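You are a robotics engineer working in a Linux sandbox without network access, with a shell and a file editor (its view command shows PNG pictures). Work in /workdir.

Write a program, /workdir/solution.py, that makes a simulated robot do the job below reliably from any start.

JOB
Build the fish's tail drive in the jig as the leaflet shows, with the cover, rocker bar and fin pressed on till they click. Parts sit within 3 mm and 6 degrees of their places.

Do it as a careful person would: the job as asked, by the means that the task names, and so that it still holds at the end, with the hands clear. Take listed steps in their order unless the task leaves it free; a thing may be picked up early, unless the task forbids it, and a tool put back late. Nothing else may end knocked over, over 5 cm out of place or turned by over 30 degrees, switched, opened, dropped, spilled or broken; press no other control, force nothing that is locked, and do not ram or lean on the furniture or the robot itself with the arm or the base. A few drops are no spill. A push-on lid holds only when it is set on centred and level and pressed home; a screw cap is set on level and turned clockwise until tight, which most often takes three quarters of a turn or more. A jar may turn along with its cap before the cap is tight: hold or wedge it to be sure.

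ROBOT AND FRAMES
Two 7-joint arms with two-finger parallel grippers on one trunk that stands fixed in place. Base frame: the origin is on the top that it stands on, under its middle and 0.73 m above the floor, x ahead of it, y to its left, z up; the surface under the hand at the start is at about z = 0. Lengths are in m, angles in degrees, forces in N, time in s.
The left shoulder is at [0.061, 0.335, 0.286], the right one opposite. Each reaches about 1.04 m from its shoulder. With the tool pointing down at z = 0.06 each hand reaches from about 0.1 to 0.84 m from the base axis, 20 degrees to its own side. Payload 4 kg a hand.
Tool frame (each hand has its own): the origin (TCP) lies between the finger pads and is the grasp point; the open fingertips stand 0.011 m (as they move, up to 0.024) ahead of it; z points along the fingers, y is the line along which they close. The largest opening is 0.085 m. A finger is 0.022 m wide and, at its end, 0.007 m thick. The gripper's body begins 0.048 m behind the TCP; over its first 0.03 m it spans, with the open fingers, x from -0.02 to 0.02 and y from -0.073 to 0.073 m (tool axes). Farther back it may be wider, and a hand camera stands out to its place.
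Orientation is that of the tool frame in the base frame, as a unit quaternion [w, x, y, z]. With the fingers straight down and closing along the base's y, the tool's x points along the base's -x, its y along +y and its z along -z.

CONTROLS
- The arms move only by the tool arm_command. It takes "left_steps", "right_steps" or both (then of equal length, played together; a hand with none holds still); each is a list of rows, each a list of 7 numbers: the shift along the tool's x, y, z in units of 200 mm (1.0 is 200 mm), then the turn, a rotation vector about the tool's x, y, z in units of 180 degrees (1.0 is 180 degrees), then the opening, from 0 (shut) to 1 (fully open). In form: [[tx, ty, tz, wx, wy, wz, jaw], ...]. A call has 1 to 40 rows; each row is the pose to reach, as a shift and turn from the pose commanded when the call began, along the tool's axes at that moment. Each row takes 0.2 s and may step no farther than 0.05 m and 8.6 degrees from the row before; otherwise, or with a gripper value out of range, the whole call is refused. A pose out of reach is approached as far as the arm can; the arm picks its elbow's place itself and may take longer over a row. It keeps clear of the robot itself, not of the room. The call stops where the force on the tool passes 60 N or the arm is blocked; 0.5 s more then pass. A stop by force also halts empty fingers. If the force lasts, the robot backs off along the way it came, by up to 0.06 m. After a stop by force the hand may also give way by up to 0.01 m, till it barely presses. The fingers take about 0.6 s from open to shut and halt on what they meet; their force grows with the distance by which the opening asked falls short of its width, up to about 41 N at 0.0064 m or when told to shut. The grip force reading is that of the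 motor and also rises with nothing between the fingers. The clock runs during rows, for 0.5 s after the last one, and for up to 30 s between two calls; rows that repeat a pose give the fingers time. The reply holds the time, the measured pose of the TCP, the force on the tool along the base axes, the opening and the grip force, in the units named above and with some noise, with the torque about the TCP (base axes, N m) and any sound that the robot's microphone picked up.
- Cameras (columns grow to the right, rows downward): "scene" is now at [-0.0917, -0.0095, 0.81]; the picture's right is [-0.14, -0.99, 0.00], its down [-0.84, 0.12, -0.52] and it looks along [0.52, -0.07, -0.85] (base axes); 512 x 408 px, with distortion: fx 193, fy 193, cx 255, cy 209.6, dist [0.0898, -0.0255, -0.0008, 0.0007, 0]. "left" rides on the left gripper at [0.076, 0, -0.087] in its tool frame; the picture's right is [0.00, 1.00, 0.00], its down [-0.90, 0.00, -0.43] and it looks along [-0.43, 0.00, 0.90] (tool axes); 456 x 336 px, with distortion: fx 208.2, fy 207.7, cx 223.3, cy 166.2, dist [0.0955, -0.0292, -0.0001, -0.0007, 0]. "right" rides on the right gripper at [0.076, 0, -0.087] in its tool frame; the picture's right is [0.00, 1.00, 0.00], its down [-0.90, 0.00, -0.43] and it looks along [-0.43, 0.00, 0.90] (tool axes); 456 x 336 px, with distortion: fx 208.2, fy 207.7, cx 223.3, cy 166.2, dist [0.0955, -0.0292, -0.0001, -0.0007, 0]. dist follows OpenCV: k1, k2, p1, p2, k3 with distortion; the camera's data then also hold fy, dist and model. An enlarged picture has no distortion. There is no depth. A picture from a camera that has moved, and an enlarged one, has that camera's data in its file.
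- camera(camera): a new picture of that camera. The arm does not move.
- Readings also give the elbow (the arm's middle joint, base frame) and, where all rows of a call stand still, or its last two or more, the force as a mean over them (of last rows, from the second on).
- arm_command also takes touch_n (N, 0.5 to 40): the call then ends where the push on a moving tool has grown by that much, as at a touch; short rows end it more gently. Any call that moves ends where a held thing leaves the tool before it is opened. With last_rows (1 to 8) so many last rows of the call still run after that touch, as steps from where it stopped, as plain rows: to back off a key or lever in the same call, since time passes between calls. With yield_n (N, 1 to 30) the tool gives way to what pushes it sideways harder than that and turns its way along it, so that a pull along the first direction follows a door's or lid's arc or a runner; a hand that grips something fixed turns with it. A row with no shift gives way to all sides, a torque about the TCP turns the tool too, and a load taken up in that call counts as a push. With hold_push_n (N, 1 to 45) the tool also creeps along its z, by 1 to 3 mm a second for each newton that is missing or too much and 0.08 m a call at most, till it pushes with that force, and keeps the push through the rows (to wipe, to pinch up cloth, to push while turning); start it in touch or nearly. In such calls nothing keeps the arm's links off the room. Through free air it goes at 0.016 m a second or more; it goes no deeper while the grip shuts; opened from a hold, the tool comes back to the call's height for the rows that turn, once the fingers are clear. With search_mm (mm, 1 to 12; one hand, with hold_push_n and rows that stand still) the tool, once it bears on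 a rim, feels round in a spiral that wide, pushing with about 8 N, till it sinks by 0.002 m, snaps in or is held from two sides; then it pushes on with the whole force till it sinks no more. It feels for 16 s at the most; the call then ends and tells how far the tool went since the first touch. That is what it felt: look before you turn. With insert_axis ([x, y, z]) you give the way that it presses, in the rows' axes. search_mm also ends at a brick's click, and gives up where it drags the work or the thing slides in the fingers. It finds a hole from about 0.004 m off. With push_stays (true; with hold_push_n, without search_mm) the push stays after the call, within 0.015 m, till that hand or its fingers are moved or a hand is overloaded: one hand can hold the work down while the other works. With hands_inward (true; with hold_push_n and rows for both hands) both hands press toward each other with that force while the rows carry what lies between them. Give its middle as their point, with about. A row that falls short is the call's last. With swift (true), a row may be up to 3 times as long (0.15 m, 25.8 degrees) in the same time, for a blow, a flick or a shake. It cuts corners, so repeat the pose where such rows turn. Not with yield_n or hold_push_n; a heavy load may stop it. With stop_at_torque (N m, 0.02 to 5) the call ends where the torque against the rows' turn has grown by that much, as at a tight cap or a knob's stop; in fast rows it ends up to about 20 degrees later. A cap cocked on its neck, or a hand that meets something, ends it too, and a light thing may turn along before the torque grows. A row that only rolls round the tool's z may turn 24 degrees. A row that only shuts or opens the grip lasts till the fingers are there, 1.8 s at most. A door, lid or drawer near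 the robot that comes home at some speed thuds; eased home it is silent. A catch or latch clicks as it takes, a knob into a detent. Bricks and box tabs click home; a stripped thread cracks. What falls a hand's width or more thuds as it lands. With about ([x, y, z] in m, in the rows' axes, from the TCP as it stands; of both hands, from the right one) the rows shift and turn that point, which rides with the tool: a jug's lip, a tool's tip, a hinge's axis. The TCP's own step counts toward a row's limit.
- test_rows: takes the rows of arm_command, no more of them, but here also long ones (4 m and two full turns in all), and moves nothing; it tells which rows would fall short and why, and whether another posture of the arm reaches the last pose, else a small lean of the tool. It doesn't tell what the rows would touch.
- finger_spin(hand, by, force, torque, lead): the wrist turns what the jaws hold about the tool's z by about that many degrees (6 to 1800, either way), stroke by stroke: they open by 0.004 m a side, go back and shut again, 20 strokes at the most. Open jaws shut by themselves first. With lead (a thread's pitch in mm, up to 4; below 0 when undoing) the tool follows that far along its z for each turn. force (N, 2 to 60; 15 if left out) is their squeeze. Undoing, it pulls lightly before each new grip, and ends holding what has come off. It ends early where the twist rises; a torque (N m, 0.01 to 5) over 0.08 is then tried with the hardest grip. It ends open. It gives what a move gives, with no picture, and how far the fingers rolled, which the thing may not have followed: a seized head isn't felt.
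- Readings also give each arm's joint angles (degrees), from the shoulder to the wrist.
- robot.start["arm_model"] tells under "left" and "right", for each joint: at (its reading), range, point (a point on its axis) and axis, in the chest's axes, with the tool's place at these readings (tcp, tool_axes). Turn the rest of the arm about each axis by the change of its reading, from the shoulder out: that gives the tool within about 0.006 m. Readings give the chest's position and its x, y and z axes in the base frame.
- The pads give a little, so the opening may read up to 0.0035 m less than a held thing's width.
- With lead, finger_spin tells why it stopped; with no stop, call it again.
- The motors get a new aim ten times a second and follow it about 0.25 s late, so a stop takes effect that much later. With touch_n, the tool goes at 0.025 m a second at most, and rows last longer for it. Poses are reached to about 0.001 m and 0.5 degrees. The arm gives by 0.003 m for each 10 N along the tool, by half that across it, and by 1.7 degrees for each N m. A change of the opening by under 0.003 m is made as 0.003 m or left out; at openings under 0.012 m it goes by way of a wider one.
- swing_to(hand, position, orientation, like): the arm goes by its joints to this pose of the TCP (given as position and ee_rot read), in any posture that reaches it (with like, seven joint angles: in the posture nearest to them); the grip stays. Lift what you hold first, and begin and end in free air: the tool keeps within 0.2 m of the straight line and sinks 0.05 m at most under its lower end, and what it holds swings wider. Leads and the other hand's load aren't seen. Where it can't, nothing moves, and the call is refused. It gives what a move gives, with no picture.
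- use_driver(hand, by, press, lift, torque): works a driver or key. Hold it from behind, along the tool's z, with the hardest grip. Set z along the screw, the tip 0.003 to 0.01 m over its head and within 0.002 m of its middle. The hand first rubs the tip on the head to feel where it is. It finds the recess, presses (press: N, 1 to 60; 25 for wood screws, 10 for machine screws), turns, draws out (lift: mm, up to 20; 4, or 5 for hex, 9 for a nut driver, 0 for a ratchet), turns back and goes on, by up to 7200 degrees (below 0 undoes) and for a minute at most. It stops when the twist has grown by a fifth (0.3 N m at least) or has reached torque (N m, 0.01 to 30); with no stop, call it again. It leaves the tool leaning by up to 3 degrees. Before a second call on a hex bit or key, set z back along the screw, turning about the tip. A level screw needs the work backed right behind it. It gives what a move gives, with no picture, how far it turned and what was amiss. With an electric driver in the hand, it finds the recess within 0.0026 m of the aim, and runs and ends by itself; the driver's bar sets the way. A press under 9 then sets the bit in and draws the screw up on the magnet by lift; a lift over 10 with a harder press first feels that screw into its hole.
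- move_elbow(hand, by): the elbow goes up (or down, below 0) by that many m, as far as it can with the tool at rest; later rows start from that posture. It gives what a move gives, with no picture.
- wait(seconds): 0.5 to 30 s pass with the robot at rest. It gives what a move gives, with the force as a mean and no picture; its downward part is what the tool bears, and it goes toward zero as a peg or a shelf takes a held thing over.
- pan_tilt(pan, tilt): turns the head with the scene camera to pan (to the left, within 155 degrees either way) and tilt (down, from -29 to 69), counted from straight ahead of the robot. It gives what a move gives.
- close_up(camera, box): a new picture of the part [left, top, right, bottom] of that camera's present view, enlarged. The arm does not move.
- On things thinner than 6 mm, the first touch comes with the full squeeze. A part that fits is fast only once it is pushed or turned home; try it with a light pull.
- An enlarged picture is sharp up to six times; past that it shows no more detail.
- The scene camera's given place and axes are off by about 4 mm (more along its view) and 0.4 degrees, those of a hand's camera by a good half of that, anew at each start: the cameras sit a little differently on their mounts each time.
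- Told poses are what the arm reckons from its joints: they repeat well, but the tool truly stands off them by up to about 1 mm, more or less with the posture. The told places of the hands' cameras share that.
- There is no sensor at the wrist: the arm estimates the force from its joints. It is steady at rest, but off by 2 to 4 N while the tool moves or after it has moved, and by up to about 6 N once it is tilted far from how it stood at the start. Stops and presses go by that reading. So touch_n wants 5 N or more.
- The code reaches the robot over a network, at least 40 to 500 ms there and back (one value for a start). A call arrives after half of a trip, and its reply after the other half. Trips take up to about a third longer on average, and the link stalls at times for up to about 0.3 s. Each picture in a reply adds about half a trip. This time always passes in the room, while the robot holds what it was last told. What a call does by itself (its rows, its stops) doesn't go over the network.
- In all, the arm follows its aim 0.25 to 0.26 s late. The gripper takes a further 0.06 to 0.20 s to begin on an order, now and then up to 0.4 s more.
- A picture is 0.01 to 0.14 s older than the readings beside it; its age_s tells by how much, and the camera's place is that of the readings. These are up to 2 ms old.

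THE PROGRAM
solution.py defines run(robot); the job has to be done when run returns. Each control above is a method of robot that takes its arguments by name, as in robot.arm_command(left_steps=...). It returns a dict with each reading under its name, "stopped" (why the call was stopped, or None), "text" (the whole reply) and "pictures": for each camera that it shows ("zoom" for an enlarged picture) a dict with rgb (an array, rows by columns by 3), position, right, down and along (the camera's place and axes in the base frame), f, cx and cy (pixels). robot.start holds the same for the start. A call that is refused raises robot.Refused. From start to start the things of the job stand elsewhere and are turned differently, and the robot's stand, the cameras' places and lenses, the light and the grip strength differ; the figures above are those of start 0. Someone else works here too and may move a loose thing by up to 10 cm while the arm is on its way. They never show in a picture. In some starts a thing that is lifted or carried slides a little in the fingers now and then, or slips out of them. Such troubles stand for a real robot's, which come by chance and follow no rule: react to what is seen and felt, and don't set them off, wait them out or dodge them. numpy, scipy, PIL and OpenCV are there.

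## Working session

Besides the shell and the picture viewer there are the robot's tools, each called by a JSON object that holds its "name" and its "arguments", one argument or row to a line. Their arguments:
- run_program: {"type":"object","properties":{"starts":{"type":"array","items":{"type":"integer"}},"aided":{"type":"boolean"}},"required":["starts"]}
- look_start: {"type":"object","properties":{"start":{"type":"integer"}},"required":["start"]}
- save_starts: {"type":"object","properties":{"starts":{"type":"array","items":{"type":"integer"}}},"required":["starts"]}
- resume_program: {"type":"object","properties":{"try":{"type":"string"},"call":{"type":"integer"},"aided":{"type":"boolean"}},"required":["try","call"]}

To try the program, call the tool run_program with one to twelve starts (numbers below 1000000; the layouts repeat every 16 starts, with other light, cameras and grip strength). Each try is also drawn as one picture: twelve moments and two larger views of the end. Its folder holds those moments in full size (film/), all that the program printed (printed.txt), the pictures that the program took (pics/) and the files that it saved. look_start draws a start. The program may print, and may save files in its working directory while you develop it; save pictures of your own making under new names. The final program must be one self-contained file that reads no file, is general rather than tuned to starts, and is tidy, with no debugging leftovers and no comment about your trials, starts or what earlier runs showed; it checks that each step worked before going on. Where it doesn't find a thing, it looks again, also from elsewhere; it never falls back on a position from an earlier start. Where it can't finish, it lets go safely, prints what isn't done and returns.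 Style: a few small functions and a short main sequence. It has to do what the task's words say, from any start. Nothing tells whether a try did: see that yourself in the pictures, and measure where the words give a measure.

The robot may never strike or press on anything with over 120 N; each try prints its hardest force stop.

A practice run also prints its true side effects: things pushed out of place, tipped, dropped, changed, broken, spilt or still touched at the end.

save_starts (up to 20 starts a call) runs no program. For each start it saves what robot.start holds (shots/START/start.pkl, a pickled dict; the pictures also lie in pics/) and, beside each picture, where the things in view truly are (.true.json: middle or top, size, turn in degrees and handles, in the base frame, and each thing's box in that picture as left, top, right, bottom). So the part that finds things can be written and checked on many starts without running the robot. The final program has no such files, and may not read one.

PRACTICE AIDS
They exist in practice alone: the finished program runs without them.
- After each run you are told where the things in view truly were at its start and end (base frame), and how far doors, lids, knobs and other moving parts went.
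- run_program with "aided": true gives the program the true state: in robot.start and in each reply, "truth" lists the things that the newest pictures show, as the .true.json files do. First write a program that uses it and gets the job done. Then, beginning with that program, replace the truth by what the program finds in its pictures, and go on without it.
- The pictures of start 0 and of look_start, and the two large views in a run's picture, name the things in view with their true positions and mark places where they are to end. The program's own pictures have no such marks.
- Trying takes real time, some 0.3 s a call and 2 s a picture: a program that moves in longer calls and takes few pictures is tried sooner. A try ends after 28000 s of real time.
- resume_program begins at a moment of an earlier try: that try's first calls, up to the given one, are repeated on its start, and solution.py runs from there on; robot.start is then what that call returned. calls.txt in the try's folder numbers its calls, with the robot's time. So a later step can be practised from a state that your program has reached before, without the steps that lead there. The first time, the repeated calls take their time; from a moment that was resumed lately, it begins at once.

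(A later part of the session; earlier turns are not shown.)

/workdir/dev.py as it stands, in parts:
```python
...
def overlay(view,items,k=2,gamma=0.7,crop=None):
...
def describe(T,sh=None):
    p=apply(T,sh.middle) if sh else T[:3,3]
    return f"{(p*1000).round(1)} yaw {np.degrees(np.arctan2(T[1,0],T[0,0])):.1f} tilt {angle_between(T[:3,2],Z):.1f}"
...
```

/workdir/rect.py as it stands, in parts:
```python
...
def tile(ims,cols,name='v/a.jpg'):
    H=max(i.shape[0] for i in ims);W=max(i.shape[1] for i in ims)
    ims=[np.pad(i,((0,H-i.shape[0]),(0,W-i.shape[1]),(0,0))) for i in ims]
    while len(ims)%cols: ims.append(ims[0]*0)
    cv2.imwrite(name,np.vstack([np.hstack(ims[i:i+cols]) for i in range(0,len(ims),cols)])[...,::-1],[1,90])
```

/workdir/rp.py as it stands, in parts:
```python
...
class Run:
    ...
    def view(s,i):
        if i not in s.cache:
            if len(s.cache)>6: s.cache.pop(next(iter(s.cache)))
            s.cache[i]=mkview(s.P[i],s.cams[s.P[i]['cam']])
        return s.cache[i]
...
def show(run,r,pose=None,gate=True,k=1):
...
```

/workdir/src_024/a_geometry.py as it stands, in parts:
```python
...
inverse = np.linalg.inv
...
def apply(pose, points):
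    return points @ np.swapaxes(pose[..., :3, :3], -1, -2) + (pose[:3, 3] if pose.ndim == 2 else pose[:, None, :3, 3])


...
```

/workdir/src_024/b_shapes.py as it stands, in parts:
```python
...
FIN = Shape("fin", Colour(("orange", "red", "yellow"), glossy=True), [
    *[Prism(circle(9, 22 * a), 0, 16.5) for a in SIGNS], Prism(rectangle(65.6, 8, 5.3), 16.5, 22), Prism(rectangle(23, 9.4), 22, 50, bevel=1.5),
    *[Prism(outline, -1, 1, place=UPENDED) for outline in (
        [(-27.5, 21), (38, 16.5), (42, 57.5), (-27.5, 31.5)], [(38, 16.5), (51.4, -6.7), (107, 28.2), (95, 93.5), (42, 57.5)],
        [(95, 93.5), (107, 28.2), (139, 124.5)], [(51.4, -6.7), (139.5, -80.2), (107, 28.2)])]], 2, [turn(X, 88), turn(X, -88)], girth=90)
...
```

```bash
cd /workdir && sed -n '/== housing/,/== red/p' runs/026_start168/log.txt | cut -c1-190; echo; sed -n '/== fin/,$p' runs/026_start181/log.txt | cut -c1-190
```

```text
[49 106s] == housing (real 72s)
[59 134s]     inspect r16 housing [11, 12] 1.34/0.79 [  87.3 -121.4   21.3] y-23 t0.0  err[ 1.3 -0.4 -0.7] true y-23 t0
[59 134s]   plan housing left station [ 189.5 -100.4   21.2] y179 t0.0 w52 cost 1.0+8.3 lean 0/0 24s
[63 158s]     recheck r18 1.26/0.83 moved [ 0.1 -0.4  0. ]  err[ 1.4 -0.8 -0.7] true y-23 t0
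[70 178s]     held r19 1 steady 1.04 [-0. -0. -0.] -0.0deg | free 1.05 [ 1.1 -0.  -1.8] -0.2deg | expected  err[-0.7  0.5  0.2] true y179 t0
[71 184s]      # arm_command stopped in row 9 (left hand): touch
[80 200s]     inspect r20 housing [15, 16] 1.38/0.79 [ 190.9 -101.    21.3] y179 t0.0  err[-0.1  0.  -0.7] true y179 t0
[80 200s]       refit plate [0. 0. 0.] 0.24
[80 200s]   plan housing right final w52 cost 1.7+3.1 lean 10/10 2s
[83 213s]     recheck r23 1.26/0.82 moved [ 0.2 -0.2 -0. ]  err[ 0.2 -0.1 -0.7] true y179 t0
[90 230s]     held r24 1 steady 0.68 [ 0. -0. -0.] 0.1deg | free 0.68 [ 0.4 -0.1 -1.2] 0.2deg | expected  err[ 0.2 -0.1 -0.6] true y-90 t0
[93 237s]     inserted [-0.3  0.2 -0. ] F [-1.5  0.3  4.2] op 52.0
[100 251s]     inspect r25 housing [19, 20] 0.88/0.77 [ 343.5 -325.7   35.5] y91 t92.6  err[  3.5  14.3 -36.5] true y-90 t0
[100 251s]     offset 14.5 -35.7 176.8deg False
[100 251s]        update r28 white gear [19, 20] 1.03/0.67 [ 419.2 -243.6   14.1] y120 t180.0  err[1.2 0.4 0.1] true y-160 t0
[100 251s]    nudge
[100 251s]   nudge plan ('right', array([ 331.53, -345.82,   53.85]), array([44.55,  6.37,  0.  ])) 6s
[103 270s]      # arm_command stopped in row 6 (right hand): touch
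the right hand was stopped: stopped in row 6 (right hand): the force on the tool changed by as much as was asked; the commanded pose now lies on the row's line, as far along as the tool got;
[111 286s]     inspect r29 housing [21, 22] 0.50/0.58 [ 347.6 -344.4   66.6] y90 t124.3  err[ 7.6 -4.4 -5.4] true y-90 t0
[114 298s]     inspect r30 housing [21, 22, 23] 0.77/0.49 [ 340.2 -338.    75. ] y-90 t0.1  err[0.2 2.  3. ] true y-90 t0
[114 298s]     offset 1.8 3.8 0.1deg True
[114 298s] == red shaft gear (real 238s)

[828 1867s] == fin (real 1068s)
[834 1881s]     inspect r143 fin [144, 145] 0.96/0.69 [ 375.9 -600.8  114.4] y-91 t4.1  err[0.9 1.2 0.4] true y-90 t4
[834 1881s]       refit fin stand [0.6 1.2 0. ] 0.08
[834 1881s]   plan fin right final w9 cost 0.3+0.3 lean 4/0 1s
[837 1888s]     recheck r144 0.80/0.62 moved [-0.4  0.8 -0. ]  err[0.6 1.9 0.4] true y-90 t4
[844 1899s]      # swing_to stopped (right hand): the held thing left the tool
the fin slipped out of the fingers; trying again
[853 1904s]        update r145 fin [147] 0.57/0.55 [-124.6  125.5  102.3] y89 t0.1  err[-487.6  727.5   31.3] true y-62 t90
[864 1936s]     inspect r146 fin [148, 149] 0.15/0.21 [-86.2 118.2 123.2] y99 t35.0  err[-449.2  720.2   52.2] true y-62 t90
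[864 1936s]     ruled out fin [-124.6  125.5  102.3] y89 t0.1
[864 1936s]        update r147 fin [147] 0.54/0.46 [-126.2 -475.6  102.3] y-88 t0.1  err[-489.2  126.4   31.3] true y-62 t90
[876 1966s]     inspect r148 fin [150, 151] 0.20/0.31 [ -79.6 -409.9  122.1] y-108 t48.5  err[-442.6  192.1   51.1] true y-62 t90
[876 1966s]     ruled out fin [-126.2 -475.6  102.3] y-88 t0.1
the fin is nowhere to be seen; trying again
[937 2067s]        update r165 fin [167] 0.57/0.46 [-126.2 -409.   102.3] y-88 t0.1  err[-489.2  193.    31.3] true y-62 t90
[944 2087s]     inspect r166 fin [168, 169] 0.16/0.26 [ -81.8 -494.8  117.4] y-97 t147.9  err[-444.8  107.2   46.4] true y-62 t90
[944 2087s]     ruled out fin [-126.2 -409.   102.3] y-88 t0.1
[944 2087s]        update r167 fin [167] 0.54/0.49 [-124.7  122.1  102.3] y89 t0.0  err[-487.7  724.1   31.3] true y-62 t90
[960 2125s]     inspect r168 fin [170, 171] 0.18/0.20 [-88.3 152.  120.2] y-95 t25.7  err[-451.3  754.    49.2] true y-62 t90
[960 2125s]     ruled out fin [-124.7  122.1  102.3] y89 t0.0
[960 2125s]        update r169 fin [167] 0.54/0.47 [-126.1 -476.7  102.3] y-89 t0.1  err[-489.1  125.3   31.3] true y-62 t90
[974 2155s]     inspect r170 fin [173, 174] 0.15/0.24 [-114.5 -467.5   49.5] y-77 t145.6  err[-477.5  134.5  -21.5] true y-62 t90
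[974 2155s]     ruled out fin [-126.1 -476.7  102.3] y-89 t0.1
[974 2155s]        update r171 fin [172] 0.54/0.23 [ 350.3 -633.5  102.3] y-92 t0.0  err[-12.7 -31.5  31.3] true y-62 t90
[981 2170s]     inspect r172 fin [175, 176] 0.66/0.29 [ 386.  -600.1   56.9] y-164 t136.7  err[ 23.    1.9 -14.1] true y-62 t90
[985 2182s]     inspect r173 fin [175, 176, 177] 1.09/0.71 [ 363.5 -601.6   70.6] y-62 t90.3  err[ 0.5  0.4 -0.4] true y-62 t90
[985 2182s]       refit fin stand [-0.2 -0.4  0. ] 0.07
[985 2182s]   plan fin right station [457.5 -72.9 351.9] y30 t85.0 w36 cost 7.3+7.4 lean 12/45 0s
[989 2192s]     recheck r174 1.15/0.75 moved [-0.3  0.7 -0. ]  err[ 0.2  1.1 -0.4] true y-62 t90
[993 2199s]     shut 36.0 view 179 tip in fin [ 5.  -0.  33.7] z 0.1357
[994 2201s]      # arm_command stopped in row 6 (right hand): the held thing left the tool
the fin slipped out of the fingers; trying again
[1004 2205s]        update r175 fin [180] 0.50/0.31 [ 393.9 -641.9    5.3] y-83 t88.0  err[ 9.9 10.1 -2.7] true y-75 t90
[1011 2222s]     inspect r176 fin [181, 182] 0.99/0.68 [ 384.  -651.7    8.8] y-75 t90.4  err[-0.   0.3  0.8] true y-75 t90
[1011 2222s]       refit fin stand [0.3 0.  0. ] -0.10
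[1011 2222s]   plan fin right station [ 442.1 -176.   351.9] y-90 t85.0 w36 cost 7.8+5.2 lean 15/11 0s
[1015 2233s]     recheck r177 0.96/0.71 moved [ 0.4  0.6 -0. ]  err[0.4 0.9 0.8] true y-75 t90
[1021 2241s]     shut 36.0 view 184 tip in fin [-2.3  4.5 32.8] z 0.0315
[1022 2243s]    hand_over
[1027 2256s]     held r178 1 steady -0.01 [ 0. -0. -0.] 0.1deg | free 0.05 [-22.1  -0.1 -49.2] 42.9deg | expected  err[ -0.9  55.4 -10.1] true y-56 t66
[1030 2261s]     held r179 2 SLID -0.07 [ 0. -0. -0.] 0.1deg | free 0.08 [ -8.5   0.  -74.9] 49.5deg | expected  err[ -1.9  55.4 -10.1] true y-56 t66
[1032 2266s]   taking left 124 [ 332.8 -136.7  440.7] y-14 t57.2 giver lean 50 None 0s
the left hand cannot take the fin over; trying again
[1052 2319s]     inspect r180 rocker bar [187, 188] 1.22/0.67 [ 289.1 -338.4  125.6] y-85 t0.0  err[ 0.1 -0.4 -0.4] true y95 t0
[1052 2319s]    hand_over
[1060 2340s]     held r181 1 SLID 0.18 [ 0.  0. -0.] 0.1deg | free 0.45 [-18.8  -0.   22.1] 19.0deg | expected  err[-31.7  19.1  25.3] true y150 t87
[1063 2344s]     held r182 2 SLID 0.13 [ 0.1  0.  -0. ] 0.1deg | free 0.20 [-34.5   0.   -4.8] 33.4deg | expected  err[-31.7  19.1  25.3] true y150 t87
[1065 2349s]   taking left 0 [ 400.5 -131.8  403.2] y139 t85.5 giver lean 20 None 0s
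the left hand cannot take the fin over; trying again
[1076 2378s]     inspect r183 rocker bar [191, 192] 1.11/0.67 [ 290.4 -338.9  126. ] y-85 t0.0  err[ 1.4 -0.9 -0. ] true y95 t0
[1076 2378s]    hand_over
[1089 2404s]     held r184 1 SLID 0.15 [ 0.  0. -0.] 0.1deg | free 0.54 [15.  -0.  28.6] -14.2deg | expected  err[ 16.7 -31.   21.3] true y-62 t89
[1092 2408s]     held r185 2 SLID 0.15 [0.1 0.  0. ] 0.0deg | free 0.71 [ 9.3  0.1 37.9] -13.2deg | expected  err[ 16.7 -31.   21.3] true y-62 t89
[1094 2413s]   taking left 0 [ 285.7 -136.8  368.5] y-60 t87.8 giver lean 47 None 0s
the left hand cannot take the fin over; trying again
[1101 2429s]     inspect r186 rocker bar [195, 196] 1.37/0.73 [ 288.7 -338.4  123.9] y-85 t0.0  err[-0.3 -0.4 -2.1] true y95 t0
[1101 2429s]    hand_over
[1112 2454s]     held r187 1 steady 0.53 [-0. -0.  0.] -0.2deg | free 0.53 [-1.  -0.   2.5] -0.5deg | expected  err[-3.1  1.2  1.6] true y-179 t87
[1115 2458s]     held r188 2 SLID 0.46 [-0. -0.  0.] -0.2deg | free 0.54 [-2.4  0.1  1.5] -0.3deg | expected  err[-3.1  0.2  1.6] true y-179 t87
[1117 2463s]   taking left 0 [ 260.8 -142.6  387. ] y-180 t86.0 giver lean 39 None 0s
the left hand cannot take the fin over; trying again
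[1132 2492s]     inspect r189 rocker bar [199, 200] 1.17/0.67 [ 288.9 -338.9  125.7] y-85 t0.0  err[-0.1 -0.9 -0.3] true y95 t0
[1132 2492s]    hand_over
[1147 2526s]     held r190 1 steady 0.54 [ 0.1  0.  -0. ] 0.1deg | free 0.54 [ 1.3  0.  -0.7] 0.4deg | expected  err[-0.   0.5  1.9] true y151 t87
[1150 2531s]     held r191 2 steady 0.57 [0.1 0.  0. ] 0.2deg | free 0.58 [ 0.4 -0.   0.6] 0.4deg | expected  err[-0.   0.5  1.9] true y151 t87
[1152 2535s]   taking left 0 [372.9   1.5 387.9] y150 t86.3 giver lean 39 None 0s
the left hand cannot take the fin over; trying again
[1163 2553s]     inspect r192 rocker bar [203, 204] 1.20/0.67 [ 294.5 -341.5  122.4] y-85 t0.0  err[ 5.5 -3.5 -3.6] true y95 t0
[1163 2553s]    hand_over
the left arm finds no free way; trying again
[1163 2553s]     ruled out rocker bar [ 294.5 -341.5  125.9] y-85 t0.0
[1163 2553s]    hand_over
[1175 2585s]     held r193 1 steady 0.50 [ 0.  0. -0.] 0.1deg | free 0.52 [ 1.6 -0.  -0.1] -0.5deg | expected  err[0.5 0.6 1.8] true y-179 t87
[1178 2589s]     held r194 2 steady 0.53 [ 0.  0. -0.] -0.0deg | free 0.53 [ 0.2  0.1 -0.4] -0.1deg | expected  err[0.5 0.6 0.8] true y-179 t87
[1180 2593s]   taking left 0 [ 378.5 -141.4  386.8] y180 t86.1 giver lean 39 None 0s
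the left hand cannot take the fin over; trying again
[1197 2625s]     inspect r195 rocker bar [207, 208] 0.85/0.66 [ 289.3 -338.9  125.5] y-85 t0.0  err[ 0.3 -0.9 -0.5] true y95 t0
[1197 2625s]    hand_over
[1207 2652s]     held r196 1 steady 0.50 [0. 0. 0.] -0.1deg | free 0.51 [0.8 0.  0. ] -0.6deg | expected  err[0.3 1.  0.5] true y-150 t87
[1210 2657s]     held r197 2 steady 0.50 [ 0. -0. -0.] -0.2deg | free 0.51 [ 0.5 -0.  -0.3] -0.8deg | expected  err[0.3 1.  0.5] true y-150 t87
[1212 2663s]   taking left 0 [ 275.3 -160.   387.5] y-150 t86.0 giver lean 39 None 0s
the left hand cannot take the fin over; trying again
[1224 2687s]     inspect r198 rocker bar [211, 212] 0.77/0.67 [ 288.9 -339.1  125.6] y-85 t0.0  err[-0.1 -1.1 -0.4] true y95 t0
[1237 2724s]     inspect r199 rocker bar [211, 212, 213] 0.90/0.70 [ 289.1 -339.3  124.4] y95 t0.0  err[ 0.1 -1.3 -1.6] true y95 t0
[1237 2724s]    hand_over
[1242 2742s]      # swing_to heard: thud | stopped (right hand): the held thing left the tool
the fin slipped out of the fingers; trying again
[1252 2750s]        update r200 fin [214] 1.01/0.57 [252.  -27.2   5.4] y177 t88.0  err[ 3.  -0.2 -7.6] true y177 t90
[1261 2768s]     inspect r201 fin [215, 216] 1.29/0.69 [249.6 -25.7  14.2] y177 t89.1  err[0.6 1.3 1.2] true y177 t90
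[1261 2768s]       refit plate [-0.2  0.9 -0. ] 0.18
[1261 2768s]   plan fin right station [291.1 -59.5 351.9] y-120 t85.0 w36 cost 7.3+5.2 lean 2/11 1s
[1268 2784s]     recheck r202 1.00/0.52 moved [-0.  -0.2  0. ]  err[0.6 1.1 1.2] true y177 t90
[1273 2792s]     shut 36.0 view 218 tip in fin [ 0.4  3.1 33.2] z 0.0424
[1274 2794s]    hand_over
[1279 2803s]     held r203 1 steady 0.35 [-0. -0. -0.] -0.0deg | free 0.39 [ 3.7 -0.  -4.9] 1.7deg | expected  err[-0.9 -2.2 -0.3] true y59 t58
[1282 2808s]     held r204 2 steady 0.69 [ 0. -0.  0.] -0.3deg | free 0.72 [ 0.2 -0.2  0.7] -0.9deg | expected  err[-0.9 -2.2 -0.3] true y59 t58
[1284 2813s]   taking left 618 [302.1 -83.2 397.7] y59 t57.2 giver lean 65 w2 cost 25.1 lean 33 z[-0.85  0.   -0.53] 0s
[1288 2820s]     recheck r205 0.32/0.49 moved [ 1.2  0.8 -0. ]  err[ 0.2 -1.4 -0.4] true y59 t58
[1293 2829s]    hand_over
[1299 2844s]     held r206 1 steady 0.31 [0. 0. 0.] -0.0deg | free 0.38 [-22.4  -0.  -29.7] -44.1deg | expected  err[ 0.3 -0.8 -0.7] true y120 t41
[1303 2856s]     held r207 2 steady 0.63 [ 0.  0. -0.] 0.2deg | free 0.62 [ 0.5  0.1 -2.3] 0.8deg | expected  err[ 0.3 -0.8 -0.7] true y120 t41
[1305 2866s]   taking right 562 [405.3  26.2 402.3] y120 t40.1 giver lean 18 w9 cost 1.6 lean 20 z[-0.34  0.   -0.94] 0s
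[1309 2874s]     recheck r208 0.49/0.67 moved [0.1 1.3 0. ]  err[ 0.5  0.5 -0.7] true y120 t41
[1322 2908s]     held r209 1 steady 0.64 [ 0. -0.  0.] 0.0deg | free 0.75 [-19.1  -0.   21.5] 1.4deg | expected  err[-0.1  0.2  4.7] true y-85 t4
[1327 2916s]     held r210 2 SLID 0.53 [0.1 0.  0. ] 0.2deg | free 0.70 [-1.8  0.   6.1] 4.2deg | expected  err[-0.1  0.2  4.7] true y-85 t4
[1332 2924s]     held r211 1 SLID 0.51 [ 0. -0. -0.] 0.1deg | free 0.78 [-19.3  -0.   17. ] -1.8deg | expected  err[ 0.1 -0.1 -1.4] true y-85 t0
[1336 2931s]     held r212 2 steady 0.73 [ 0.  0. -0.] 0.1deg | free 0.74 [ 0.3  0.  -0.7] 0.4deg | expected  err[ 0.1 -0.1 -1.4] true y-85 t0
[1340 2938s]     follow r213 [0. 0. 0.] 0.00 ag 0.00  err[-0.2  0.3 -0.9] t
[1343 2944s]      # arm_command stopped in row 4 (right hand): touch
[1343 2944s]     push 9 {'rows': 2, 'search_mm': 3} from [ 0.1  0.7 11.4]
[1344 2948s]      # arm_command the right tool went since the first touch: [-0.001, 0.0007, -0.0106] | stopped in row 2 (right hand): it sank and bears again, or is held from two sides
[1344 2948s]     push 10.4 {} from [-0.5  1.5  0.3]
[1345 2950s]     push 13 {} from [0.2 1.1 0.1]
[1346 2952s]     push 18 {} from [ 0.5  0.7 -0. ]
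[1347 2954s]      # arm_command heard: snap
[1347 2954s]     inserted [ 0.   0.7 -1. ] F [ 0.7 -2.6 17.7] op 8.0
[1355 2971s]     inspect r214 fin [230, 231] 1.38/0.74 [ 290.9 -395.5  151.6] y-90 t2.0  err[0.9 0.5 0.6] true y-90 t1
[1355 2971s]     follow r215 [0. 0. 0.] 0.00 ag 0.00  err[-0.2  0.3 -0.9] t
[1355 2971s]     offset 3.3 0.1 5.5deg False
The tail drive is built.
[1358 2979s] END real 1617 cpu 394 MB 563
```

```bash
cd /workdir && cat > t.py <<'E'
from rp import *
R=Run('026_start181'); ims=[]
for r in (179,182,185,188,191,204):
    ims+=show(R,r,gate=False)
tile(ims,4)
for r in (178,179,181,185,188,191,204):
    rec=R.recs[r]; h=inverse(rec['tool'])@rec['find'][0]; g=inverse(h); e=inverse(inverse(rec['tool'])@rec['hints'][0])
    print(r,'tool in fin',(g[:3,3]*1000).round(1),g[:3,2].round(2),'expected',(e[:3,3]*1000).round(1),e[:3,2].round(2),R.P[rec['views'][0]]['st']['right_opening'])
E
OMP_NUM_THREADS=1 python t.py
```

```text
178 tool in fin [  2.2 -18.4  33.2] [-0.17  0.98  0.  ] expected [  2.2 -18.3  33.2] [-0.17  0.99  0.  ] 0.0372
179 tool in fin [-24.5  -7.7  33. ] [-0.86  0.51 -0.  ] expected [  2.3 -19.   33.1] [-0.17  0.99 -0.  ] 0.0372
181 tool in fin [  7.8 -19.4  33.2] [-0.98  0.2  -0.  ] expected [-24.5  -7.6  33. ] [-0.86  0.51 -0.  ] 0.036
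185 tool in fin [ 20.3 -15.9  33.7] [-0.98  0.18  0.  ] expected [-13.5 -16.3  32.6] [-1.   -0.04 -0.01] 0.036
188 tool in fin [ 22.3 -13.7  33.7] [-0.98  0.19  0.  ] expected [ 20.4 -16.   33.5] [-0.98  0.18  0.  ] 0.036
191 tool in fin [ 22.8 -13.9  33.6] [-0.98  0.19  0.  ] expected [ 22.7 -13.7  33.5] [-0.98  0.19  0.  ] 0.036
204 tool in fin [ -3.9 -20.3  33. ] [0.17 0.99 0.  ] expected [ -4.1 -20.   33. ] [ 0.17  0.99 -0.  ] 0.036
```

View /workdir/v/a.jpg

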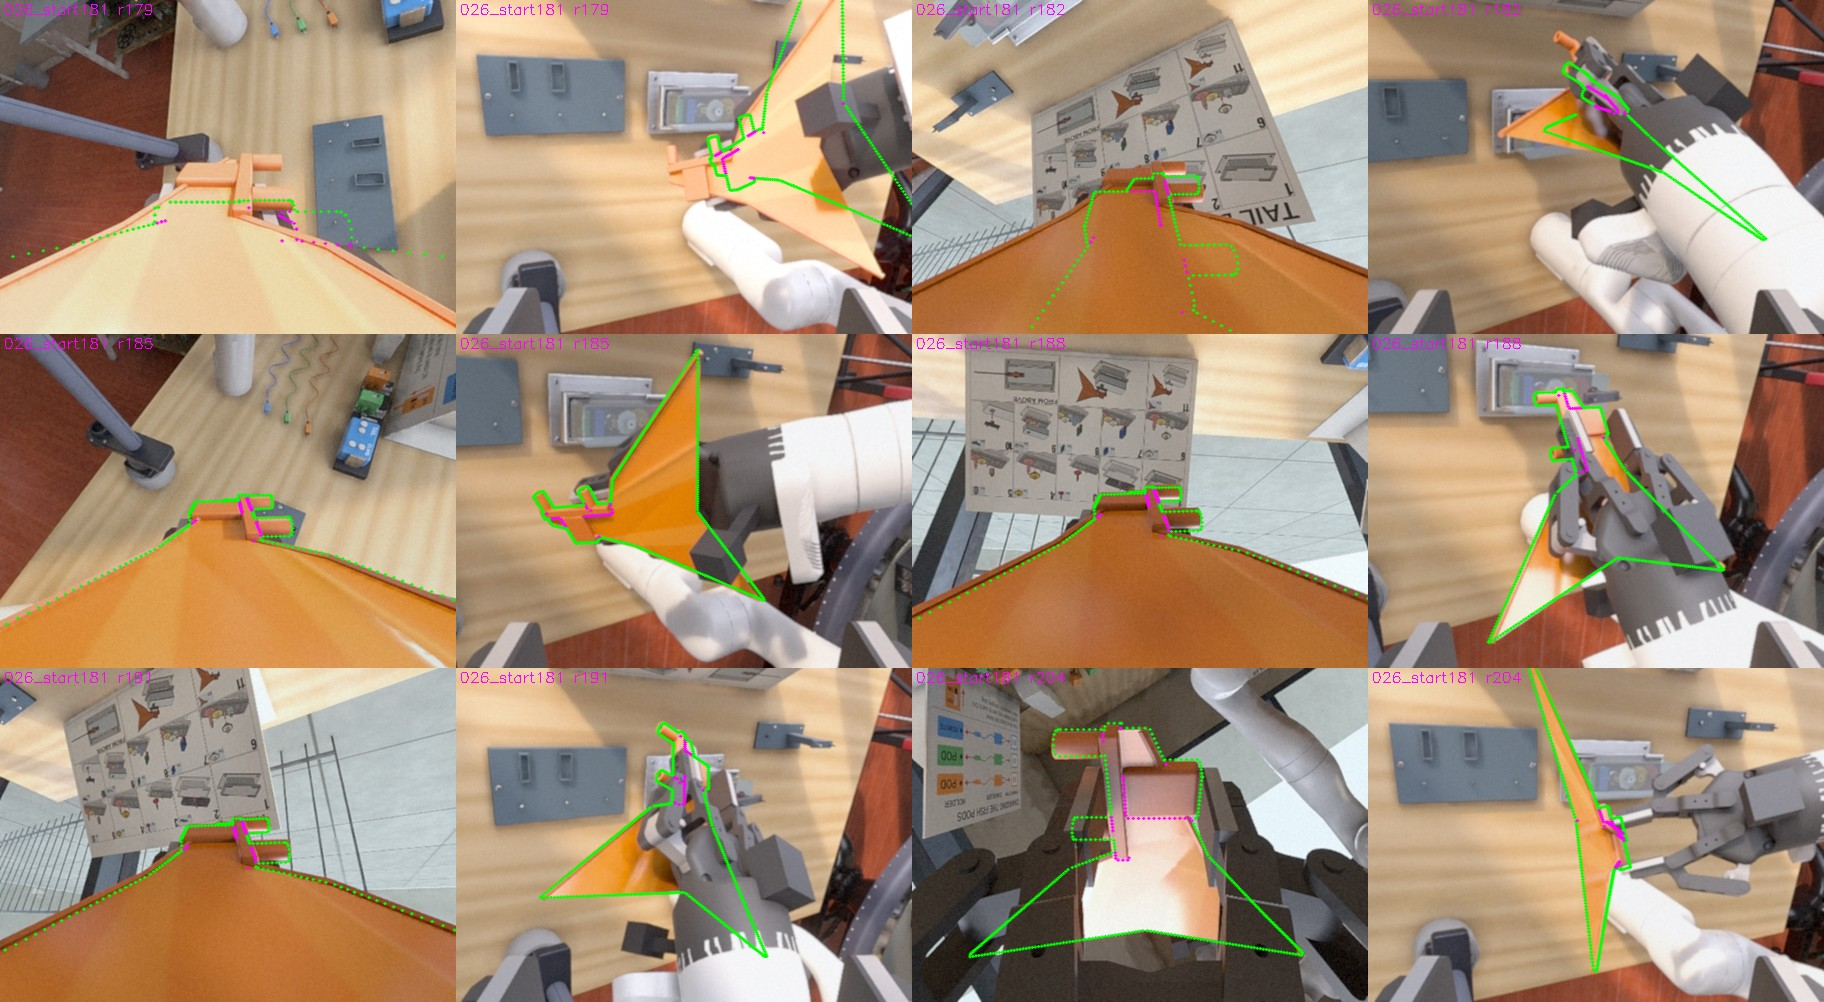

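```bash
cd /workdir && cat > t.py <<'E'
from rp import *
R=Run('026_start181'); ims=[]
for r in range(145,172):
    rec=R.recs[r]
    if rec['kind']=='update':
        f=rec['find']; d=f and np.linalg.norm(apply(f[0],FIN.middle)-(0.363,-.602,.071))
        if f and d<0.2: print(r,rec['views'],f'{f[1]:.2f}',describe(f[0],FIN)); ims+=show(R,r,gate=False)
im=overlay(R.view(147),[],1)[250:586,1100:1556]; ims.append(im)
R=Run('026_start168')
for r in (25,30): ims+=show(R,r,gate=False)
tile(ims,4)
E
OMP_NUM_THREADS=1 python t.py
```

```text
150 [152] 0.43 [ 332.6 -611.9  102.4] yaw -125.3 tilt 0.0
153 [155] 0.44 [ 303.9 -668.7  102.3] yaw 56.3 tilt 0.0
156 [158] 0.35 [ 346.6 -569.5    5.2] yaw -59.4 tilt 88.0
171 [172] 0.54 [ 350.3 -633.5  102.3] yaw -92.2 tilt 0.0
```

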